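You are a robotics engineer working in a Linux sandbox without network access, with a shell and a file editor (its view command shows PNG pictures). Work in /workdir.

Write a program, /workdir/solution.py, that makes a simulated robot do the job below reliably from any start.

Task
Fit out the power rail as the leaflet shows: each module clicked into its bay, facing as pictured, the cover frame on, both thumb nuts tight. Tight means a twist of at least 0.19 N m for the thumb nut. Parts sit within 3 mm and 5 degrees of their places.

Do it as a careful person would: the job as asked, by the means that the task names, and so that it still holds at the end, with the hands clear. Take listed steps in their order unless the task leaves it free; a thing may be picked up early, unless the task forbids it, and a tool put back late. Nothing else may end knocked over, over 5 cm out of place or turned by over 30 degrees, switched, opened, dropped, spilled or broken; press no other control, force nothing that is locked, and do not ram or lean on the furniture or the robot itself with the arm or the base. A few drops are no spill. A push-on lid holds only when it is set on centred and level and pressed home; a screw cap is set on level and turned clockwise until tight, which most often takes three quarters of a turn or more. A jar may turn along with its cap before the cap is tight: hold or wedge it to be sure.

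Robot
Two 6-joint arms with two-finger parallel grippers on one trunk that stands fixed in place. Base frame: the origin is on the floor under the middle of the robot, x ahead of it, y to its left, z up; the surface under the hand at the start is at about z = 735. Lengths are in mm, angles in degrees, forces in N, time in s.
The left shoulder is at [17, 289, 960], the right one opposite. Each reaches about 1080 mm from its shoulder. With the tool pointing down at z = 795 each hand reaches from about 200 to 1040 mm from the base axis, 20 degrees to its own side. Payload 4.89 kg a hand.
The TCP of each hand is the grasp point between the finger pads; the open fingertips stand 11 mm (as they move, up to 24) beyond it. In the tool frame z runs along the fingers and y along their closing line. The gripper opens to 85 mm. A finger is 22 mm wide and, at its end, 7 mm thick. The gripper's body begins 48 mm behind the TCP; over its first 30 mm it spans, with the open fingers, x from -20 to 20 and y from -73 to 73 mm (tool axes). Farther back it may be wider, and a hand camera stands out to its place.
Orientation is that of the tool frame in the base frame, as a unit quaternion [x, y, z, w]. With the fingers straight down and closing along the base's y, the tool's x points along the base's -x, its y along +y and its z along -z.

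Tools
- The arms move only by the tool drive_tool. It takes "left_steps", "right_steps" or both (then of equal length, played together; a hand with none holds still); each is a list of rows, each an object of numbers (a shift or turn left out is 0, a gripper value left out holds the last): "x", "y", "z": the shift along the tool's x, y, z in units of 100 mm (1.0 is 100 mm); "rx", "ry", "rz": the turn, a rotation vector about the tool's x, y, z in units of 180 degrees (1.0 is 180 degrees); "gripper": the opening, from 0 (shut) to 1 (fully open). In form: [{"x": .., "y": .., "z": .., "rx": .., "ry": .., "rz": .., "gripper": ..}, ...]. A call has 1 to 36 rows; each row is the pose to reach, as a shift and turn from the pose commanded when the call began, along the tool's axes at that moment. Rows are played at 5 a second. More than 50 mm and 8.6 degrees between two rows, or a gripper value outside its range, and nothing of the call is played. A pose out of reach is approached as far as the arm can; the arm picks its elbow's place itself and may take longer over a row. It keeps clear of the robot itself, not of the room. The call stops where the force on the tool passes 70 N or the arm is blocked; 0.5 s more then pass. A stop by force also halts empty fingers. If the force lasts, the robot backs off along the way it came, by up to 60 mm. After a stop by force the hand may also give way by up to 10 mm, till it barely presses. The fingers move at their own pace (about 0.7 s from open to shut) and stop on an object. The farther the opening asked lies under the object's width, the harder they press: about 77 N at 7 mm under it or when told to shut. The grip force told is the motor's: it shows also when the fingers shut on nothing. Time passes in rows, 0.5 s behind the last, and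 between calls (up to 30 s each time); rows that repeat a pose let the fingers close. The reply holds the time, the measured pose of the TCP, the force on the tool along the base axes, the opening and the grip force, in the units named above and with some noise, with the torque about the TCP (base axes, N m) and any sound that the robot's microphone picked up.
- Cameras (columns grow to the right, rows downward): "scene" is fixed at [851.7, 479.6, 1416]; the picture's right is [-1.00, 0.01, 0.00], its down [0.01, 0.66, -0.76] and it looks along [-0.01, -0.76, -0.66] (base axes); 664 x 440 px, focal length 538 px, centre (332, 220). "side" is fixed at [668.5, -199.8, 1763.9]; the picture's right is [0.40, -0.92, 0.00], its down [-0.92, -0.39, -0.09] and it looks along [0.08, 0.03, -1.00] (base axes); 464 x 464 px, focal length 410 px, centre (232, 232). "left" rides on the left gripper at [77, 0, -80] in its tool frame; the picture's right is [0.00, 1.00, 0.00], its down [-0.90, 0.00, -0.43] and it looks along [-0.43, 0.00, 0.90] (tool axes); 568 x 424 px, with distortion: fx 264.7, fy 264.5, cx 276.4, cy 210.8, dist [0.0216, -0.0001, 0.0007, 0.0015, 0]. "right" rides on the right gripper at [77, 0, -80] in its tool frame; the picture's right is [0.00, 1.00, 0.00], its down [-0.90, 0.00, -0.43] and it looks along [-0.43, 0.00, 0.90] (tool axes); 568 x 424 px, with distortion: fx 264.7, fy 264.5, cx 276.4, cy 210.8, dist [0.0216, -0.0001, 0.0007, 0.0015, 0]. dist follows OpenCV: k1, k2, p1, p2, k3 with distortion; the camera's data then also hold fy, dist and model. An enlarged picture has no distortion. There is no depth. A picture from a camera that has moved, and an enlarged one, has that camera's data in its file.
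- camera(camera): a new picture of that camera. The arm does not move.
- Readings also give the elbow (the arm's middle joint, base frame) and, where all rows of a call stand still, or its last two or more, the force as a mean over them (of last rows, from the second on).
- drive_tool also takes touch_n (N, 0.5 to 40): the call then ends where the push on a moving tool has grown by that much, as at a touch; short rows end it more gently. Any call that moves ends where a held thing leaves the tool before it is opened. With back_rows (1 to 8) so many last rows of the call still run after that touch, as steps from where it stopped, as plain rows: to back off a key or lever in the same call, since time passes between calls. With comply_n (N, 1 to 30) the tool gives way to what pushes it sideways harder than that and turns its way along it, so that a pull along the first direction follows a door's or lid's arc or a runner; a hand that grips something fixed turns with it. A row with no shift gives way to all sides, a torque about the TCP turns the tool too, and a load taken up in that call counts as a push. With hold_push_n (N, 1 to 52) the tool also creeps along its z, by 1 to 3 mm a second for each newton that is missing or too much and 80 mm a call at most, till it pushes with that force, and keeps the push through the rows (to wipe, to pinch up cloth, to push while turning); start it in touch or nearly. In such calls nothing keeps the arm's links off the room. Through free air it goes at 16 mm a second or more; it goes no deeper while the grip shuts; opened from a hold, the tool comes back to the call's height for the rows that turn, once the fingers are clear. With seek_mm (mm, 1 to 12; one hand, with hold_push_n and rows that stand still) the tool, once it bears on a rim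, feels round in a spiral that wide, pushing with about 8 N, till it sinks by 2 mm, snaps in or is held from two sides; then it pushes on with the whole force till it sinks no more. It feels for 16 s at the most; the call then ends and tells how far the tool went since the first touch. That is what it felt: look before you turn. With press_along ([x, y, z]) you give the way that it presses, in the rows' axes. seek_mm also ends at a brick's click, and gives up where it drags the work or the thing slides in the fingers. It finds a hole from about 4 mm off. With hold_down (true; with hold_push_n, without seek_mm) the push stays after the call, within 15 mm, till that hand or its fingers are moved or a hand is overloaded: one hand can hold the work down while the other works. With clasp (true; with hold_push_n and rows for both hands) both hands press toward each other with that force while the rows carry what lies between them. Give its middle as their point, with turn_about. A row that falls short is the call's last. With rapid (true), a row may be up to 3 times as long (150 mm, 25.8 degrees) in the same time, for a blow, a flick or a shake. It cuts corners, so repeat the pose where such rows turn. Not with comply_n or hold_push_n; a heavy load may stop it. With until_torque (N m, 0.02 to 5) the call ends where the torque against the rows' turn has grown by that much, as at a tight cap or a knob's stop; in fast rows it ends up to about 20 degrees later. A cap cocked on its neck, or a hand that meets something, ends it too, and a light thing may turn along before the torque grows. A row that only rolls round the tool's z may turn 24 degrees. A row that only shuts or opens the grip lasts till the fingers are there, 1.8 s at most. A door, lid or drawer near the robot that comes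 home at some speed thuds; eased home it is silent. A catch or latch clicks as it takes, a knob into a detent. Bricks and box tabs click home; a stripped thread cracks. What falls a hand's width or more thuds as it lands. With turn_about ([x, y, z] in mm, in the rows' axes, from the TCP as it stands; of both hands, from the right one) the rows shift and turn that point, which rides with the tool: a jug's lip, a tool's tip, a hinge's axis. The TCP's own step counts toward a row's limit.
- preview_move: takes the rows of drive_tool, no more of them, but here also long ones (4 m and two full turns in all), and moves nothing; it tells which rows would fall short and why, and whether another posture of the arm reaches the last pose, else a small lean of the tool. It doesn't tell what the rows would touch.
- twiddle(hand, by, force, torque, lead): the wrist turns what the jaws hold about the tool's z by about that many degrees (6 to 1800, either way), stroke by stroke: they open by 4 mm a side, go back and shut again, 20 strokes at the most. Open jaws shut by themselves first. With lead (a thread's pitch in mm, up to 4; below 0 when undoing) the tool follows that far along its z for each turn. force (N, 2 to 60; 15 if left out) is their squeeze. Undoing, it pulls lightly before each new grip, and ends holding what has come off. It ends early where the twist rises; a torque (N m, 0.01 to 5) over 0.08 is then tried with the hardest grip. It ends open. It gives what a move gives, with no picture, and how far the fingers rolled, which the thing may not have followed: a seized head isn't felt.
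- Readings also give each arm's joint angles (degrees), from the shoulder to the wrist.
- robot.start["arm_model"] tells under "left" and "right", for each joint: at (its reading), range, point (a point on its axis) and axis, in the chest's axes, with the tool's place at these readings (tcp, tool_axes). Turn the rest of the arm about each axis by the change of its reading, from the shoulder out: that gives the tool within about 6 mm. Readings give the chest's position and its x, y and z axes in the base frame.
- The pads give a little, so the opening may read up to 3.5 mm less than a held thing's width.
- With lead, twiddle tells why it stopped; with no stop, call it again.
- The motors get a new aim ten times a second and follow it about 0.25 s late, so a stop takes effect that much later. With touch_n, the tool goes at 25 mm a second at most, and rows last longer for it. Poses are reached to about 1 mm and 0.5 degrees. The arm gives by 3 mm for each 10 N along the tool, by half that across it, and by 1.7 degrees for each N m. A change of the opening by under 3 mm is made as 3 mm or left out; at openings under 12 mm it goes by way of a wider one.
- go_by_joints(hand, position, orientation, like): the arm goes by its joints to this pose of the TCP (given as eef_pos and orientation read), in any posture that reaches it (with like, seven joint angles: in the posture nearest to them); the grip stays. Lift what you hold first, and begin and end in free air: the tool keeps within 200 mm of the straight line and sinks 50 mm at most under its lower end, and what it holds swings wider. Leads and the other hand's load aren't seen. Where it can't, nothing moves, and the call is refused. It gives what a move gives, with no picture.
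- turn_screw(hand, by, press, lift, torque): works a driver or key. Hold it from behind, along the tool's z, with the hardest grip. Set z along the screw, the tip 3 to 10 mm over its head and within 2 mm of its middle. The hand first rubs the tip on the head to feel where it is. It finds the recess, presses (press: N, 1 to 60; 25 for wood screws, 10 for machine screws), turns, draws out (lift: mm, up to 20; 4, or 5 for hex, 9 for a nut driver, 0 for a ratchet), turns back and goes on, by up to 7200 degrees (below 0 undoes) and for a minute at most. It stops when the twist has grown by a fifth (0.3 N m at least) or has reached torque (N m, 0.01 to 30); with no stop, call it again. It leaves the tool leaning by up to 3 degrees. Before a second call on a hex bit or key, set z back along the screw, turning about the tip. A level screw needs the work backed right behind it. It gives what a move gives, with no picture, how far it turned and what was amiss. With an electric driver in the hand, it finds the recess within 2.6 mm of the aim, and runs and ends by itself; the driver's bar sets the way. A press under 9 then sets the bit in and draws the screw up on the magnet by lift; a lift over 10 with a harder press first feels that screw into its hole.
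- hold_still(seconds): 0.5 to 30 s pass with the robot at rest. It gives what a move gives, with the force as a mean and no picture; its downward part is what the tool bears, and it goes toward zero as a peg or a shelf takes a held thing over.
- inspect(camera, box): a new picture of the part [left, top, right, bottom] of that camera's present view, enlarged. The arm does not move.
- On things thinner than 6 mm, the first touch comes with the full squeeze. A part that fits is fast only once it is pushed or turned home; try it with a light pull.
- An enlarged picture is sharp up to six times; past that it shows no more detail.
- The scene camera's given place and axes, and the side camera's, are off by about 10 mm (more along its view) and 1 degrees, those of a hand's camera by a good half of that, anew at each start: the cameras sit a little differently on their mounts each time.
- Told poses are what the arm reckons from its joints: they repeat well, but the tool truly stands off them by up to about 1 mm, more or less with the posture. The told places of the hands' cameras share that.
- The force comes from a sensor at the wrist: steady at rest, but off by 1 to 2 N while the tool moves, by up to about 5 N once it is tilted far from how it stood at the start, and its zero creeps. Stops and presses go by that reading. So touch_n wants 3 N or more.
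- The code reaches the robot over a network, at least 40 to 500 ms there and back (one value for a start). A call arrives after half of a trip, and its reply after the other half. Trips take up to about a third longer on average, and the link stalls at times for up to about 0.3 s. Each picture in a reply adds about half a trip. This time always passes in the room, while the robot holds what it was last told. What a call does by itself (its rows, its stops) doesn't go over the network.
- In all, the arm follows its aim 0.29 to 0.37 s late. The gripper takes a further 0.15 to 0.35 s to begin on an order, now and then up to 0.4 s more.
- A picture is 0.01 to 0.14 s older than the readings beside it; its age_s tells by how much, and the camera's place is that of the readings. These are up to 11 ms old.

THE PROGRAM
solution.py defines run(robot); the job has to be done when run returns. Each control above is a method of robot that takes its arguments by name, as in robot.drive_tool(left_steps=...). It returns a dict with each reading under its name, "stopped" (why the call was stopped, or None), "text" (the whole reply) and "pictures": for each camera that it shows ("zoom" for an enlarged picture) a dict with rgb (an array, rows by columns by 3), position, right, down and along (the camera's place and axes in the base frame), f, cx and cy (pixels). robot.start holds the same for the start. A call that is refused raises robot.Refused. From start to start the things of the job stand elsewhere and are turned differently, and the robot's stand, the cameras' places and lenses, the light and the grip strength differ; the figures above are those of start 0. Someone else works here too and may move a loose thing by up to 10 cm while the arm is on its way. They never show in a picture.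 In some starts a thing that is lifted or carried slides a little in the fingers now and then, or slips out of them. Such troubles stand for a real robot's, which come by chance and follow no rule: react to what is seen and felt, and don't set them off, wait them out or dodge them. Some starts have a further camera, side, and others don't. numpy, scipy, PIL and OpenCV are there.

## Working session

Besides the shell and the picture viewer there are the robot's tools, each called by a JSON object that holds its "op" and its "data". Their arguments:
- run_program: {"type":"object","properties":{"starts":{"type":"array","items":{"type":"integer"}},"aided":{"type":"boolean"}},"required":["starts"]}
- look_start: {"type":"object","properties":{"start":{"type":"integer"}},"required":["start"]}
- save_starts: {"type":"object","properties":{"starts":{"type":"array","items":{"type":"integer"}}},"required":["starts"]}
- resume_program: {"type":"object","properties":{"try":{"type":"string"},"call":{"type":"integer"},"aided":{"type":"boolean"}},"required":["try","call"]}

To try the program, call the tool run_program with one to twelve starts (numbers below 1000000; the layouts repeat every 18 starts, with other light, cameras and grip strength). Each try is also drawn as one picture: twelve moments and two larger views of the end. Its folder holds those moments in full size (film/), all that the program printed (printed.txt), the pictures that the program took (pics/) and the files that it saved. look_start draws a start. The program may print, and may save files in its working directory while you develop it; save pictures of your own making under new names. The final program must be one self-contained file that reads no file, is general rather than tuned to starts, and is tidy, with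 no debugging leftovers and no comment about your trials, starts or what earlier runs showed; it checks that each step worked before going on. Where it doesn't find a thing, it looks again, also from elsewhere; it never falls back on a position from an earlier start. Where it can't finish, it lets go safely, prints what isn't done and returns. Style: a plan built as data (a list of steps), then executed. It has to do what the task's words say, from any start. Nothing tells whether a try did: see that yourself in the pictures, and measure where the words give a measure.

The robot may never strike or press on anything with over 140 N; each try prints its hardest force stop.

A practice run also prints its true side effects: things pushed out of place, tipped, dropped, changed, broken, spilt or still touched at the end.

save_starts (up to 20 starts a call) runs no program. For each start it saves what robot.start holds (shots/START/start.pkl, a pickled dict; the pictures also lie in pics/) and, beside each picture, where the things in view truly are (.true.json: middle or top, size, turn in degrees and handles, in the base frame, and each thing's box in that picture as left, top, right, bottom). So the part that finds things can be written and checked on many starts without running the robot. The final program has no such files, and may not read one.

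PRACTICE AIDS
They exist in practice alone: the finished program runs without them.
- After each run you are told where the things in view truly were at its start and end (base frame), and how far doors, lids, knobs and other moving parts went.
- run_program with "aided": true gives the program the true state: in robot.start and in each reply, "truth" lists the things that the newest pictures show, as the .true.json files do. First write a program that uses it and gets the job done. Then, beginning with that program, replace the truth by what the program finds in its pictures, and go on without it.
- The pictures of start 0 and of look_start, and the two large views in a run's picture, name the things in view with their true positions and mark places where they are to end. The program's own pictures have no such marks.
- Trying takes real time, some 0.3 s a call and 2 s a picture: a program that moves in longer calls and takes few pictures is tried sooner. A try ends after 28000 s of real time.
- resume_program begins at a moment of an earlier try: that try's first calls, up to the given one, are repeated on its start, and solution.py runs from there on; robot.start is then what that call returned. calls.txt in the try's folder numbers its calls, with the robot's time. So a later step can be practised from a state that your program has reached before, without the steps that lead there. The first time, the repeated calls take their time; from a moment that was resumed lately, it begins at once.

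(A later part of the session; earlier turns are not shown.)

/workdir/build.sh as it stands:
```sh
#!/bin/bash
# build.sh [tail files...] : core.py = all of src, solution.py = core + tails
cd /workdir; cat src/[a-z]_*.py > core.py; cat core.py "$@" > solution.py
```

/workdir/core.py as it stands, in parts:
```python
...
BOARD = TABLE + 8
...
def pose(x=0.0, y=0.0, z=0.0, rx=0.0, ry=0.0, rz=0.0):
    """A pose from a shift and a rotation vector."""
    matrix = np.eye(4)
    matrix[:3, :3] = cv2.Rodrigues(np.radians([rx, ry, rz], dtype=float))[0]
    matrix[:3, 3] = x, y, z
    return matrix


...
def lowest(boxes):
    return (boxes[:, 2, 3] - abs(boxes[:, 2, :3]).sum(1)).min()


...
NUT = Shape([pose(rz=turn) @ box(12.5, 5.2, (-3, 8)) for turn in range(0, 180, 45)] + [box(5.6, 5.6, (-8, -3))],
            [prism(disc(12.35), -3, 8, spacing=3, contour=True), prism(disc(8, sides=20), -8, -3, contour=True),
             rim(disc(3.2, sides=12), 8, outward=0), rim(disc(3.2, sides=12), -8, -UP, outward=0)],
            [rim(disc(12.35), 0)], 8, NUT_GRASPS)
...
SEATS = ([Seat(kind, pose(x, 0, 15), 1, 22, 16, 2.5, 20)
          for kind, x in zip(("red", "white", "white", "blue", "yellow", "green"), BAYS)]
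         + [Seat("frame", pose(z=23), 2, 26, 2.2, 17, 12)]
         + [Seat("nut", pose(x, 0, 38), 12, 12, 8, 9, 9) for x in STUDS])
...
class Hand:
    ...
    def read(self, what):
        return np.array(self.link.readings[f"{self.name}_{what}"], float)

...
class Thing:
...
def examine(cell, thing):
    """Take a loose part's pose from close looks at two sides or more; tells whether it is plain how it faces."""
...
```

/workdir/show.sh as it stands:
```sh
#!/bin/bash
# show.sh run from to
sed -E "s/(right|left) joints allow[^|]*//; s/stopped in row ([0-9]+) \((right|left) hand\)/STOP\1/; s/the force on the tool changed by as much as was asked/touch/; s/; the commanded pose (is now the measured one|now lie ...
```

{"op": "resume_program", "data": {"try": "020_start1020", "call": 332}}

```text
start 1020: the program ran to its end; ended at 1874 s after 358 calls; force stops 0; side effects: none; picture: runs/024_start1020/film.png
truly, at the start (base frame, mm): power rail middle [923.0, -165.0, 772.0], turned -90.0 degrees; cover frame middle [1027.0, -212.0, 750.0], turned -92.0 degrees; red switch module middle [838.0, -444.0, 758.0], turned 90.0 degrees; white outlet module middle [653.0, -45.0, 754.0], turned -100.0 degrees; white outlet module middle [814.0, 61.0, 762.0], turned -4.0 degrees; blue charger module middle [758.0, -417.0, 762.0], turned -162.0 degrees; yellow network module middle [833.0, -287.0, 762.0], turned 97.0 degrees; green video module middle [682.0, -290.0, 754.0], turned 41.0 degrees; thumb nut middle [755.0, 91.0, 751.0], turned -16.0 degrees; thumb nut middle [961.0, -489.0, 743.0], turned -49.0 degrees; red porch middle [788.0, 162.0, 761.0], turned -90.0 degrees; mast middle [783.0, 233.0, 768.0], turned 0.0 degrees; site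 sign middle [818.0, 295.0, 762.0], turned -90.0 degrees; model tree middle [818.0, 365.0, 769.0], turned -90.0 degrees; white roof middle [856.0, 233.0, 748.0], turned -90.0 degrees; green roof middle [866.0, 152.0, 748.0], turned -90.0 degrees
truly, at the end (base frame, mm): power rail middle [896.0, -164.0, 772.0], turned -78.0 degrees; cover frame middle [896.0, -165.0, 782.0], turned -78.0 degrees; red switch module middle [872.0, -47.0, 774.0], turned -78.0 degrees; white outlet module middle [891.0, -141.0, 774.0], turned -78.0 degrees; white outlet module middle [882.0, -94.0, 774.0], turned -78.0 degrees; blue charger module middle [901.0, -188.0, 774.0], turned -78.0 degrees; yellow network module middle [911.0, -235.0, 774.0], turned -79.0 degrees; green video module middle [920.0, -282.0, 774.0], turned -79.0 degrees; thumb nut middle [864.0, -7.0, 797.0], turned -23.0 degrees; thumb nut middle [928.0, -321.0, 797.0], turned 104.0 degrees; beige work board middle [919.0, -165.0, 739.0], turned -90.0 degrees; power rail leaflet middle [1189.0, -165.0, 868.0], turned -90.0 degrees
tighten the first thumb nut: the nut isn't seen on its stud
```

```bash
cd /workdir && ./show.sh 024_start1020 330 720 190 | grep -v "until_torque"
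```

```text
[332 848s] ##### to rim
[336 858s] examine nut at [756.1 91.4 750.8] yaw 5.5 tilt 0.0
[336 858s] leg 15.6 grasp 0.5 25 goal [771. -3. 756.] 90 closing tilt 0
[338 869s] track nut at [756. 91.5 750.8] yaw 5.0 tilt 0.0 sh 0.94
[340 876s] r {'touch_n': 10} -> [756.4, 81.6, 771.5] F [0.4, -0.6, 0.2] M [0.08, -0.01, 0.12] w 37.6 
[344 884s] take nut right lean 30 cost 0.5 w 25.2/25 j [ 19. 59. 64. 131. 61. -74.]
[347 894s] skim True [771. -24. 787.]
[348 894s] check_hold nut at [771.4 -3.2 774.2] yaw 179.8 tilt 89.7 sh 0.80 w 25.2
[349 898s] r {'touch_n': 4} -> [771.5, -22.7, 766.3] F [1.4, -1.3, 1.2] M [0.13, -0.03, 0.38] w 25.2 STOP8: touch | stopped in row 8 (right hand): the force on the tool changed by as much as
[351 902s] release ok
[351 902s] ##### face rim->rim
[355 912s] examine nut at [771.9 -3. 755.8] yaw -92.3 tilt 90.0
[355 912s] leg 15.1 grasp 3 16 goal [771. -3. 756.] 90 closing tilt 0
[357 924s] track nut at [772. -2.9 755.8] yaw 90.7 tilt 90.0 sh 0.79
[359 931s] r {'touch_n': 10} -> [772.5, -3.3, 774.0] F [-0.5, 0.5, -0.1] M [-0.09, -0.07, 0.01] w 27.6 
[363 938s] take nut right lean 0 cost 3 w 16.0/16 j [ 21. 58. 58. 116. 90. 21.]
[365 945s] skim True [772. -3. 791.]
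[366 945s] check_hold nut at [772. -3. 773.3] yaw 45.1 tilt 90.1 sh 1.00 w 16.0
[367 948s] r {'touch_n': 4} -> [771.2, -2, 774.1] F [0.5, -0.1, -0.3] M [-0.01, 0.04, 0.0] w 16.0 STOP8: touch | stopped in row 8 (right hand): the force on the tool changed by as much as wa
[369 953s] release ok
[369 953s] ##### face to hard
[373 962s] examine nut at [ 7.717e+02 -3.000e-01 7.556e+02] yaw -1.1 tilt 90.0
[373 962s] no leg
[373 962s] ##### from hard
[377 973s] examine nut at [ 7.716e+02 -4.000e-01 7.555e+02] yaw -0.5 tilt 90.0
[377 973s] leg 6.8 grasp 0.5 25 goal [771. -3. 751.] 0 closing tilt 0
[379 983s] track nut at [ 7.710e+02 -4.000e-01 7.555e+02] yaw 0.0 tilt 90.0 sh 0.75
[381 990s] r {'touch_n': 10} -> [752, -0.2, 767.7] F [0.4, -0.7, -0.8] M [-0.01, -0.07, 0.11] w 36.4 
[384 996s] take nut right lean 52 cost 0.5 w 24.8/25 j [ 28. 60. 88. 197. 113. -161.]
[386 1004s] skim True [771. -15. 790.]
[387 1004s] check_hold nut at [771.4 -2.5 770.8] yaw 89.7 tilt 0.4 sh 0.81 w 24.8
[388 1007s] r {'touch_n': 4} -> [771.6, -15.2, 770.5] F [0.6, -0.2, 0.3] M [0.06, -0.06, 0.14] w 24.8 STOP8: touch | stopped in row 8 (right hand): the force on the tool changed by as much a
[390 1012s] release ok
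[390 1012s] ##### to rim
[394 1022s] examine nut at [771.5 -3.2 750.9] yaw 18.0 tilt 0.0
[394 1022s] leg 15.2 grasp 0.5 25 goal [771. -3. 756.] 90 closing tilt 0
[396 1042s] track nut at [771.5 -3.1 750.9] yaw 17.7 tilt 0.0 sh 0.98
[398 1049s] r {'touch_n': 10} -> [761.6, -6.6, 771.4] F [0.3, -0.4, -0.6] M [0, 0, 0.08] w 37.6 
[402 1057s] take nut right lean 30 cost 0.5 w 25.6/25 j [ 22. 52. 86. 168. 92. 3.]
[404 1065s] skim True [772. -24. 787.]
[405 1065s] check_hold nut at [771.7 -3.2 776.5] yaw -31.1 tilt 90.0 sh 0.84 w 25.6
[406 1068s] r {'touch_n': 4} -> [771.8, -23.6, 766.6] F [1.8, -0.4, 0.3] M [0.05, -0.05, 0.34] w 25.6 STOP7: touch | stopped in row 7 (right hand): the force on the tool changed by as much a
[408 1073s] release ok
[408 1073s] ##### to down
[414 1088s] examine nut at [776.4 -3.2 755.6] yaw 81.3 tilt 90.0
[414 1088s] no leg
[414 1088s] ##### corner to hard
[419 1106s] examine nut at [776.6 -3.4 755.4] yaw 92.4 tilt 90.0
[419 1106s] no leg
[419 1106s] ===== tighten the first thumb nut
[421 1111s] track rail at [ 896.2 -164.1 772. ] yaw -78.1 tilt 0.0 sh 0.77
[421 1111s] sighting None sh 0.17 nut at [863.2 -7.6 797. ] yaw -78.1 tilt 0.0
[437 1146s] sighting [ 0.3 -0.5 -0.1] sh 0.87 green at [ 920.6 -281.7 773.9] yaw -78.2 tilt 0.0
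[453 1207s] sighting [0.5 0.1 0.5] sh 0.83 frame at [ 896.1 -164.3 782.5] yaw -78.2 tilt 0.1
[453 1207s] survey 
 rail at [ 896. -163.9 772. ] yaw -78.2 tilt 0.0
 nut at [ 961.2 -488.1 743.1] yaw -30.5 tilt 0.0
 nut at [776.2 -5.6 751. ] yaw -125.7 tilt 0.0
[457 1248s] examine nut at [776.4 -3.3 755.8] yaw -95.6 tilt 90.0
[459 1257s] track nut at [776.6 -3.5 755.8] yaw 77.2 tilt 90.0 sh 0.93
[461 1264s] r {'touch_n': 10} -> [776.1, -20.7, 771.1] F [0.6, 0.3, 0.0] M [-0.06, -0.02, 0.11] w 37.6 
[465 1272s] take nut right lean 30 cost 1 w 25.2/25 j [ 11. 54. 74. 136. 61. -75.]
[468 1282s] skim True [771. -19. 803.]
[469 1282s] check_hold nut at [771.3 -3.1 786. ] yaw 90.2 tilt 0.3 sh 0.97 w 25.2
[470 1286s] r {'touch_n': 4} -> [771.5, -18.6, 768.2] F [1.3, -0.9, 1.1] M [0.06, -0.06, 0.28] w 25.2 STOP12: touch | stopped in row 12 (right hand): the force on the tool changed by as much
[472 1291s] release ok
[476 1301s] examine nut at [771.5 -3.3 751. ] yaw -0.3 tilt 0.0
[478 1312s] track nut at [772. -2.8 751. ] yaw -0.2 tilt 0.0 sh 0.90
[480 1319s] r {'touch_n': 10} -> [774.1, -4.8, 771.6] F [-0.3, 0.3, 0.5] M [-0.05, -0.06, 0.0] w 37.6 
[484 1327s] take nut right lean 7 cost 0 w 25.2/25 j [ 19. 59. 55. 111. 83. -116.]
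[486 1332s] skim True [864. -10. 849.]
[487 1332s] check_hold nut at [863.6 -7.4 829.2] yaw -48.0 tilt 0.2 sh 0.93 w 25.2
[487 1332s] track rail at [ 896.4 -164.2 772. ] yaw -78.2 tilt 0.0 sh 0.90
[489 1336s] r {'touch_n': 6} -> [863.7, -9.7, 834.3] F [-0.1, -0.2, -0.7] M [0.03, -0.05, 0.01] w 25.2 
[493 1344s] r {'touch_n': 4} -> [863.6, -9.8, 823.3] F [0.1, 0.1, 0.4] M [-0.04, -0.04, 0.01] w 25.2 STOP7: touch | stopped in row 7 (right hand): the force on the tool changed by as much as
[494 1347s] r {'hold_push_n': 9, } -> [863.7, -9.7, 823.3] F [-2.6, -1, 9.6] M [0.09, 0.1, 0.04] w 25.2 
[495 1350s] r {'hold_push_n': 4, } -> [863.8, -9.6, 823.3] F [-1, -0.3, 3.2] M [0.05, 0.05, 0.05] w 25.2 
[497 1354s] release ok
[498 1354s] sighting [-0.3 0. 5.8] sh 0.94 nut at [863.8 -7.2 802.8] yaw -78.2 tilt 0.0
[500 1358s] track rail at [ 896.5 -164. 772. ] yaw -78.1 tilt 0.0 sh 0.92
[500 1358s] sighting [-0.6 0. 4.5] sh 0.94 nut at [863.4 -6.8 801.5] yaw -78.1 tilt 0.0
[502 1364s] r {'touch_n': 8} -> [863, -6.5, 820.7] F [-0.7, 0.3, 0.3] M [-0.03, -0.1, -0.01] w 36.8 
[571 1552s] tighten True M [-0.19 -0.01 0.36]
[574 1556s] track rail at [ 896.1 -164. 772. ] yaw -78.2 tilt 0.0 sh 0.86
[574 1556s] sighting [-0.2 -0. -0.8] sh 0.85 nut at [863.4 -7.2 796.2] yaw -78.2 tilt 0.0
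[574 1556s] ===== tighten the second thumb nut
[579 1572s] examine nut at [ 961.2 -488. 743.2] yaw -37.5 tilt 0.0
[581 1586s] track nut at [ 961.3 -487.9 743.2] yaw -37.4 tilt 0.0 sh 1.00
[583 1594s] r {'touch_n': 10} -> [960.8, -480.5, 765.0] F [-0.9, 0.2, -0.4] M [-0.04, -0.1, -0.02] w 36.8 
[587 1601s] take nut right lean 22 cost 0.5 w 25.6/25 j [ -7. 72. 35. 112. 112. 75.]
[589 1608s] skim True [ 837. -338. 792.]
[590 1608s] check_hold nut at [ 842.9 -343.5 770. ] yaw 0.2 tilt 0.3 sh 0.85 w 25.6
[591 1611s] r {'touch_n': 4} -> [838.2, -337, 772.9] F [-0.7, 0, 0.6] M [-0.05, -0.07, -0.02] w 25.6 STOP7: touch | stopped in row 7 (right hand): the force on the tool changed by as much as
[593 1616s] release ok
[597 1625s] examine nut at [ 843.5 -342.6 751. ] yaw -27.8 tilt 0.0
[599 1633s] track nut at [ 843.4 -342.7 751. ] yaw -27.8 tilt 0.0 sh 0.94
[601 1640s] r {'touch_n': 10} -> [843.4, -342.8, 771.3] F [-0.6, 0.4, 0.3] M [-0.1, -0.1, 0.02] w 37.2 
[605 1648s] take nut right lean 0 cost 0 w 24.8/25 j [ -4. 53. 68. 121. 90. 24.]
[607 1656s] skim True [ 929. -321. 850.]
[608 1656s] check_hold nut at [ 928.9 -321. 829.5] yaw 101.8 tilt 0.2 sh 0.87 w 24.8
[608 1656s] track rail at [ 896. -164.3 772. ] yaw -78.1 tilt 0.0 sh 0.81
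[610 1660s] r {'touch_n': 6} -> [928.7, -320.1, 834.3] F [0, 0.1, -0.2] M [-0.03, -0.04, -0.03] w 24.8 
[614 1668s] r {'touch_n': 4} -> [928.8, -321.1, 823.7] F [0.1, 0.1, 0.7] M [-0.05, 0.01, -0.03] w 24.8 STOP6: touch | stopped in row 6 (right hand): the force on the tool changed by as much 
[615 1671s] r {'hold_push_n': 9, } -> [928.8, -321.1, 823.7] F [-1, 0.3, 8.9] M [-0.07, 0.14, -0.03] w 24.8 
[616 1674s] r {'hold_push_n': 4, } -> [928.8, -321.1, 823.7] F [-0.5, 0.3, 3.9] M [-0.05, 0.02, -0.02] w 24.8 
[618 1678s] release ok
[619 1678s] sighting [-0.4 -0.2 5.4] sh 0.92 nut at [ 928.6 -320.5 802.4] yaw -78.1 tilt 0.0
[621 1682s] track rail at [ 896.3 -164.1 772. ] yaw -78.3 tilt 0.0 sh 0.65
[621 1682s] sighting [-0.4 -0.1 5. ] sh 0.96 nut at [ 928.7 -320.4 802. ] yaw -78.3 tilt 0.0
[623 1687s] r {'touch_n': 8} -> [928.1, -319.2, 820.8] F [-0.3, 0, -0.2] M [-0.01, -0.08, 0.01] w 36.8 
[687 1869s] tighten True M [ 0.02 -0.17 0.35]
[690 1873s] track rail at [ 895.8 -163.9 772. ] yaw -78.3 tilt 0.0 sh 0.80
[690 1873s] sighting [-0.2 0. -0.7] sh 0.83 nut at [ 928.3 -320.3 796.3] yaw -78.3 tilt 0.0
[690 1873s] cpu 150.593952622
```

```bash
cd /workdir && python - <<'EOF'
s=open('code54.txt').read()
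head=s[:s.index("put('to rim',RIM,OLD)")]
open('code55.txt','w').write("cell.fitted.append(Thing('frame',cell.rail.place@SEATS[6].pose))\n"+head+'''
put('corner up->up',ANY,CORNER)
put('to rim',RIM,OLD)
def slant(t):
    G=[]
    for turn in range(0,360,30):
        for spin in (0,90,180,270):
            P=pose(771,-3,0,rz=turn)@pose(ry=t)@pose(rz=spin); P[2,3]=BOARD-lowest(P@NUT.solids); G.append((180-t,P))
    return G
put('to slant',slant(165)+slant(157)+slant(150)+slant(140),OLD)
put('corner down->hard',spins(300,100,0,pose(rx=180))+spins(330,80,0,pose(rx=180)),CORNER)
put('from there',ANY,CORNER)
put('and on',ANY,ALL)
examine(cell,nut)
''')
EOF
python mkresume.py res_tail.py "020_start1020:332:$(cat code55.txt)" && ./build.sh dev_run.py res_tail.py
```

```text
(no output)
```

{"op": "resume_program", "data": {"try": "020_start1020", "call": 332}}

```text
start 1020: the program ran to its end; ended at 1284 s after 143 calls; force stops 0; side effects: none; picture: runs/025_start1020/film.png
truly, at the start (base frame, mm): power rail middle [923.0, -165.0, 772.0], turned -90.0 degrees; cover frame middle [1027.0, -212.0, 750.0], turned -92.0 degrees; red switch module middle [838.0, -444.0, 758.0], turned 90.0 degrees; white outlet module middle [653.0, -45.0, 754.0], turned -100.0 degrees; white outlet module middle [814.0, 61.0, 762.0], turned -4.0 degrees; blue charger module middle [758.0, -417.0, 762.0], turned -162.0 degrees; yellow network module middle [833.0, -287.0, 762.0], turned 97.0 degrees; green video module middle [682.0, -290.0, 754.0], turned 41.0 degrees; thumb nut middle [755.0, 91.0, 751.0], turned -16.0 degrees; thumb nut middle [961.0, -489.0, 743.0], turned -49.0 degrees; red porch middle [788.0, 162.0, 761.0], turned -90.0 degrees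; mast middle [783.0, 233.0, 768.0], turned 0.0 degrees; site sign middle [818.0, 295.0, 762.0], turned -90.0 degrees; model tree middle [818.0, 365.0, 769.0], turned -90.0 degrees; white roof middle [856.0, 233.0, 748.0], turned -90.0 degrees; green roof middle [866.0, 152.0, 748.0], turned -90.0 degrees
truly, at the end (base frame, mm): power rail middle [896.0, -164.0, 772.0], turned -78.0 degrees; cover frame middle [896.0, -165.0, 782.0], turned -78.0 degrees; red switch module middle [872.0, -47.0, 774.0], turned -78.0 degrees; white outlet module middle [891.0, -141.0, 774.0], turned -78.0 degrees; white outlet module middle [882.0, -94.0, 774.0], turned -78.0 degrees; blue charger module middle [901.0, -188.0, 774.0], turned -78.0 degrees; yellow network module middle [911.0, -235.0, 774.0], turned -79.0 degrees; green video module middle [921.0, -282.0, 774.0], turned -78.0 degrees; thumb nut middle [845.0, -344.0, 751.0], turned -29.0 degrees; thumb nut middle [961.0, -489.0, 743.0], turned -49.0 degrees; beige work board middle [919.0, -165.0, 739.0], turned -90.0 degrees; power rail leaflet middle [1189.0, -165.0, 868.0], turned -90.0 degrees
```

```bash
cd /workdir && ./show.sh 025_start1020 330 720 170 | grep -v "until_torque\|skim\|release"
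```

```text
[332 848s] ##### corner up->up
[336 858s] examine nut at [756.1 91.4 750.8] yaw 33.0 tilt 0.0
[336 858s] leg 10.2 grasp 5 25 goal [771. 57. 751.] 0 closing tilt 0
[338 891s] track nut at [756. 91.6 750.8] yaw 33.0 tilt 0.0 sh 0.90
[340 898s] r {'touch_n': 10} -> [750, 85.7, 775.6] F [-0.2, -0.5, 0.0] M [0.06, -0.05, -0.01] w 37.6 
[344 906s] take nut right lean 0 cost 5 w 25.6/25 j [ 27. 62. 48. 111. 90. -20.]
[347 911s] check_hold nut at [770.7 57. 770.8] yaw 90.2 tilt 0.1 sh 0.88 w 25.6
[348 915s] r {'touch_n': 4} -> [773.5, 49.5, 775.8] F [-0.2, -0.2, 1.0] M [0.04, -0.03, 0.02] w 25.6 STOP7: touch | stopped in row 7 (right hand): the force on the tool c
[350 919s] ##### to rim
[354 930s] examine nut at [771.1 58.2 750.8] yaw -137.1 tilt 0.0
[354 930s] leg 15.4 grasp 0.5 25 goal [771. -3. 756.] 90 closing tilt 0
[356 950s] track nut at [771.3 58.2 750.8] yaw -137.4 tilt 0.0 sh 0.96
[358 957s] r {'touch_n': 10} -> [763.8, 50.9, 771.9] F [0.9, -0.5, -0.7] M [0.09, 0.03, 0.14] w 36.8 
[362 965s] take nut right lean 30 cost 0.5 w 25.6/25 j [ 22. 54. 80. 162. 79. -19.]
[364 973s] r {} -> [771, -21.6, 797.6] F [1.3, -0.9, -0.2] M [0.12, -0.03, 0.29] w 0.0 STOP25: the held thing left the tool | stopped in row 25 (right hand): the held thi
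[365 975s] r {'seconds': 1} -> [771.2, -22, 797.7] F [1.2, -1, -0.3] M [0.14, -0.06, 0.27] w 0.0 
[365 975s] MISHAP the nut part has slipped in the fingers
[383 1012s] sighting None sh 0.20 nut at [863.4 -7.4 797. ] yaw -78.2 tilt 0.0
[383 1012s] survey 
 rail at [ 896.2 -164. 772. ] yaw -78.2 tilt 0.0
 nut at [ 961.2 -487.9 743. ] yaw -13.1 tilt 0.0
 nut at [793.6 15.2 755.7] yaw -58.3 tilt 90.0
[383 1012s] ##### to slant
[387 1034s] examine nut at [793.3 15.2 755.7] yaw 112.7 tilt 90.0
[387 1034s] leg 21.1 grasp 1 25 goal [771. -3. 754.] 165 closing tilt 0
[389 1043s] track nut at [793.5 15.2 755.7] yaw -72.7 tilt 90.0 sh 0.91
[391 1050s] r {'touch_n': 10} -> [791.4, 22.7, 775.3] F [-1.1, 0.2, 0.4] M [-0.06, -0.11, 0.03] w 37.2 
[395 1058s] take nut right lean 15 cost 1 w 25.2/25 j [ 26. 67. 40. 104. 105. 103.]
[398 1064s] check_hold nut at [771.2 -3.2 787.4] yaw 90.3 tilt 164.9 sh 0.93 w 25.2
[399 1068s] r {'touch_n': 4} -> [770.6, -19.3, 767.0] F [1.6, -1.3, 1.2] M [0.07, -0.03, 0.35] w 25.2 STOP11: touch | stopped in row 11 (right hand): the force on the too
[401 1074s] ##### corner down->hard
[405 1083s] examine nut at [770.9 -4.6 751.2] yaw 13.8 tilt 180.0
[405 1083s] leg 13.5 grasp 5 25 goal [ 890. -493. 743.] 180 closing tilt 0
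[407 1096s] track nut at [771. -4.5 751.2] yaw 14.0 tilt 180.0 sh 1.00
[409 1103s] r {'touch_n': 10} -> [767.9, -7.5, 772.4] F [0.5, -0.2, -0.7] M [0.04, -0.04, 0.11] w 37.2 
[413 1111s] take nut right lean 30 cost 5 w 25.6/25 j [ 17. 52. 85. 164. 77. -24.]
[416 1121s] check_hold nut at [ 890.3 -492.3 760.4] yaw -134.9 tilt 179.5 sh 0.83 w 25.2
[417 1124s] r {'touch_n': 4} -> [890.9, -488.3, 763.5] F [-1.2, -0.4, 0.4] M [0.03, -0.11, 0.01] w 25.2 STOP8: touch | stopped in row 8 (right hand): the force on the too
[419 1129s] ##### from there
[423 1138s] examine nut at [ 889.8 -493.1 743.3] yaw -57.2 tilt 180.0
[423 1138s] leg 26.8 grasp 5 25 goal [ 844. -343. 757.] 105 closing tilt 0
[425 1145s] track nut at [ 889.7 -492.7 743.3] yaw -57.2 tilt 180.0 sh 0.97
[427 1152s] r {'touch_n': 10} -> [882.6, -483, 760.1] F [-1.7, -0.6, -0.8] M [-0.08, -0.13, 0.11] w 36.8 
[431 1160s] take nut right lean 52 cost 5 w 25.6/25 j [ -3. 64. 76. 177. 130. -140.]
[433 1164s] r {} -> [883.5, -448.3, 786.3] F [-1.1, -1.2, -0.8] M [0.05, -0.12, 0.1] w 0.0 STOP7: the held thing left the tool | stopped in row 7 (right hand): the held t
[434 1166s] r {'seconds': 1} -> [883.5, -448.3, 786.4] F [-1.1, -1, -0.6] M [0.04, -0.1, 0.08] w 0.0 
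[434 1166s] MISHAP the nut part has slipped in the fingers
[453 1211s] sighting None sh 0.17 nut at [863.2 -7.2 797. ] yaw -78.2 tilt 0.0
[453 1211s] survey 
 rail at [ 895.9 -163.9 772. ] yaw -78.2 tilt 0.0
 nut at [ 961.3 -488.3 743. ] yaw -47.0 tilt 0.0
 nut at [ 902.4 -482.2 743. ] yaw -62.6 tilt 0.0
[453 1211s] ##### and on
[457 1233s] examine nut at [ 902.4 -482. 743. ] yaw -63.9 tilt 0.0
[457 1233s] leg 4.3 grasp 0.5 25 goal [ 844. -344. 751.] 0 closing tilt 0
[459 1244s] track nut at [ 902.6 -481.7 743. ] yaw -63.9 tilt 0.0 sh 0.98
[461 1252s] r {'touch_n': 10} -> [906.2, -474.6, 765.0] F [-1.3, 0.3, 0.4] M [-0.01, -0.13, 0.04] w 36.8 
[465 1259s] take nut right lean 23 cost 0.5 w 24.8/25 j [ -7. 68. 40. 103. 112. -77.]
[468 1265s] check_hold nut at [ 844.9 -344.3 769.4] yaw -89.7 tilt 0.4 sh 0.85 w 24.8
[469 1268s] r {'touch_n': 4} -> [850.3, -338, 773.3] F [-1, -0.1, 1.1] M [0.06, -0.14, 0.0] w 24.8 STOP7: touch | stopped in row 7 (right hand): the force on the tool cha
[475 1283s] examine nut at [ 844.4 -343.8 750.8] yaw 34.3 tilt 0.0
[475 1283s] cpu 116.333209515
```

```bash
cd /workdir && ./build.sh && diff final_candidate_1.py solution.py; awk 'length>120' solution.py | wc -l; python -m pyflakes solution.py 2>&1 | head; python - <<'EOF'
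import ast,re,collections
s=open('/workdir/solution.py').read(); t=ast.parse(s)
names=[n.name for n in ast.walk(t) if isinstance(n,(ast.FunctionDef,ast.ClassDef))]+[x.id for n in t.body if isinstance(n,ast.Assign) for g in n.targets for x in ast.walk(g) if isinstance(x,ast.Name)]
print('unused:',[n for n in names if len(re.findall(r'\b'+n+r'\b',s))<2])
print('open/pickle/truth:',re.findall(r'\bopen\(|pickle|truth',s))
EOF
cp solution.py final_candidate_2.py
```

```text
217a218,220
> NUT_BITES = ((6.5, 0, 0), *SHALLOW, (1.7, 2, 1.5), (1.7, -2, 1.5), (1.7, 8, 5), (1.7, -8, 5))
> NUT_GRASPS = (pinch([pose(z=2.5, rz=turn) for turn in range(0, 360, 15)], 25, NUT_BITES)
>               + pinch(either_way(pose(rx=90)), 16, ((6, 0, 3), (1, 0, 3.3), (-2, 0, 4))))
232,234c235
<             [rim(disc(12.35), 0)], 8,
<             pinch([pose(z=2.5, rz=turn) for turn in range(0, 360, 30)], 25,
<                   ((6.5, 0, 0), *SHALLOW, (1.7, 2, 1.5), (1.7, -2, 1.5))))
---
>             [rim(disc(12.35), 0)], 8, NUT_GRASPS)
1138a1140,1145
> def fit_rail(cell, views, guess):
>     """Most of the rail's edges run along it, so a fit may settle short: it is begun from many places on that line."""
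>     guesses = [on_board(guess) @ pose(x) for x in sorted(range(-24, 25, 4), key=abs)]
>     return best_fit(views, assembly(len(cell.fitted)), guesses, LEVEL, 6, start=0.01)
> 
> 
1149,1150c1156,1157
<         place, share = fit(views, shape, cell.rail.place, LEVEL, 6)
<         if share < 0.75:
---
>         place, share = fit_rail(cell, views, cell.rail.place)
>         if share < 0.8:
1152c1159,1160
<             place, share = max((place, share), spot(cell, views, shape, (BOARD + 32,), yaws, ()), key=second)
---
>             elsewhere, _ = spot(cell, views, shape, (BOARD + 32,), yaws, ())
>             place, share = max((place, share), fit_rail(cell, views, elsewhere), key=second)
1202c1210,1213
<     track(cell, view, cell.rail)
---
>     place, share = fit_rail(cell, [view], cell.rail.place)
>     if share < 0.6:
>         raise Retry("the rail is no longer where it was")
>     cell.rail.place = on_board(place)
1360c1371,1372
<     thing.place = hand.tool @ hand.hold
---
>     place = hand.tool @ hand.hold
>     thing.place = on_board(place) if thing.kind == "rail" else place
1590d1601
<     cell.rail.place = on_board(cell.rail.place)
0
python3.13: No module named pyflakes
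unused: []
open/pickle/truth: []
```

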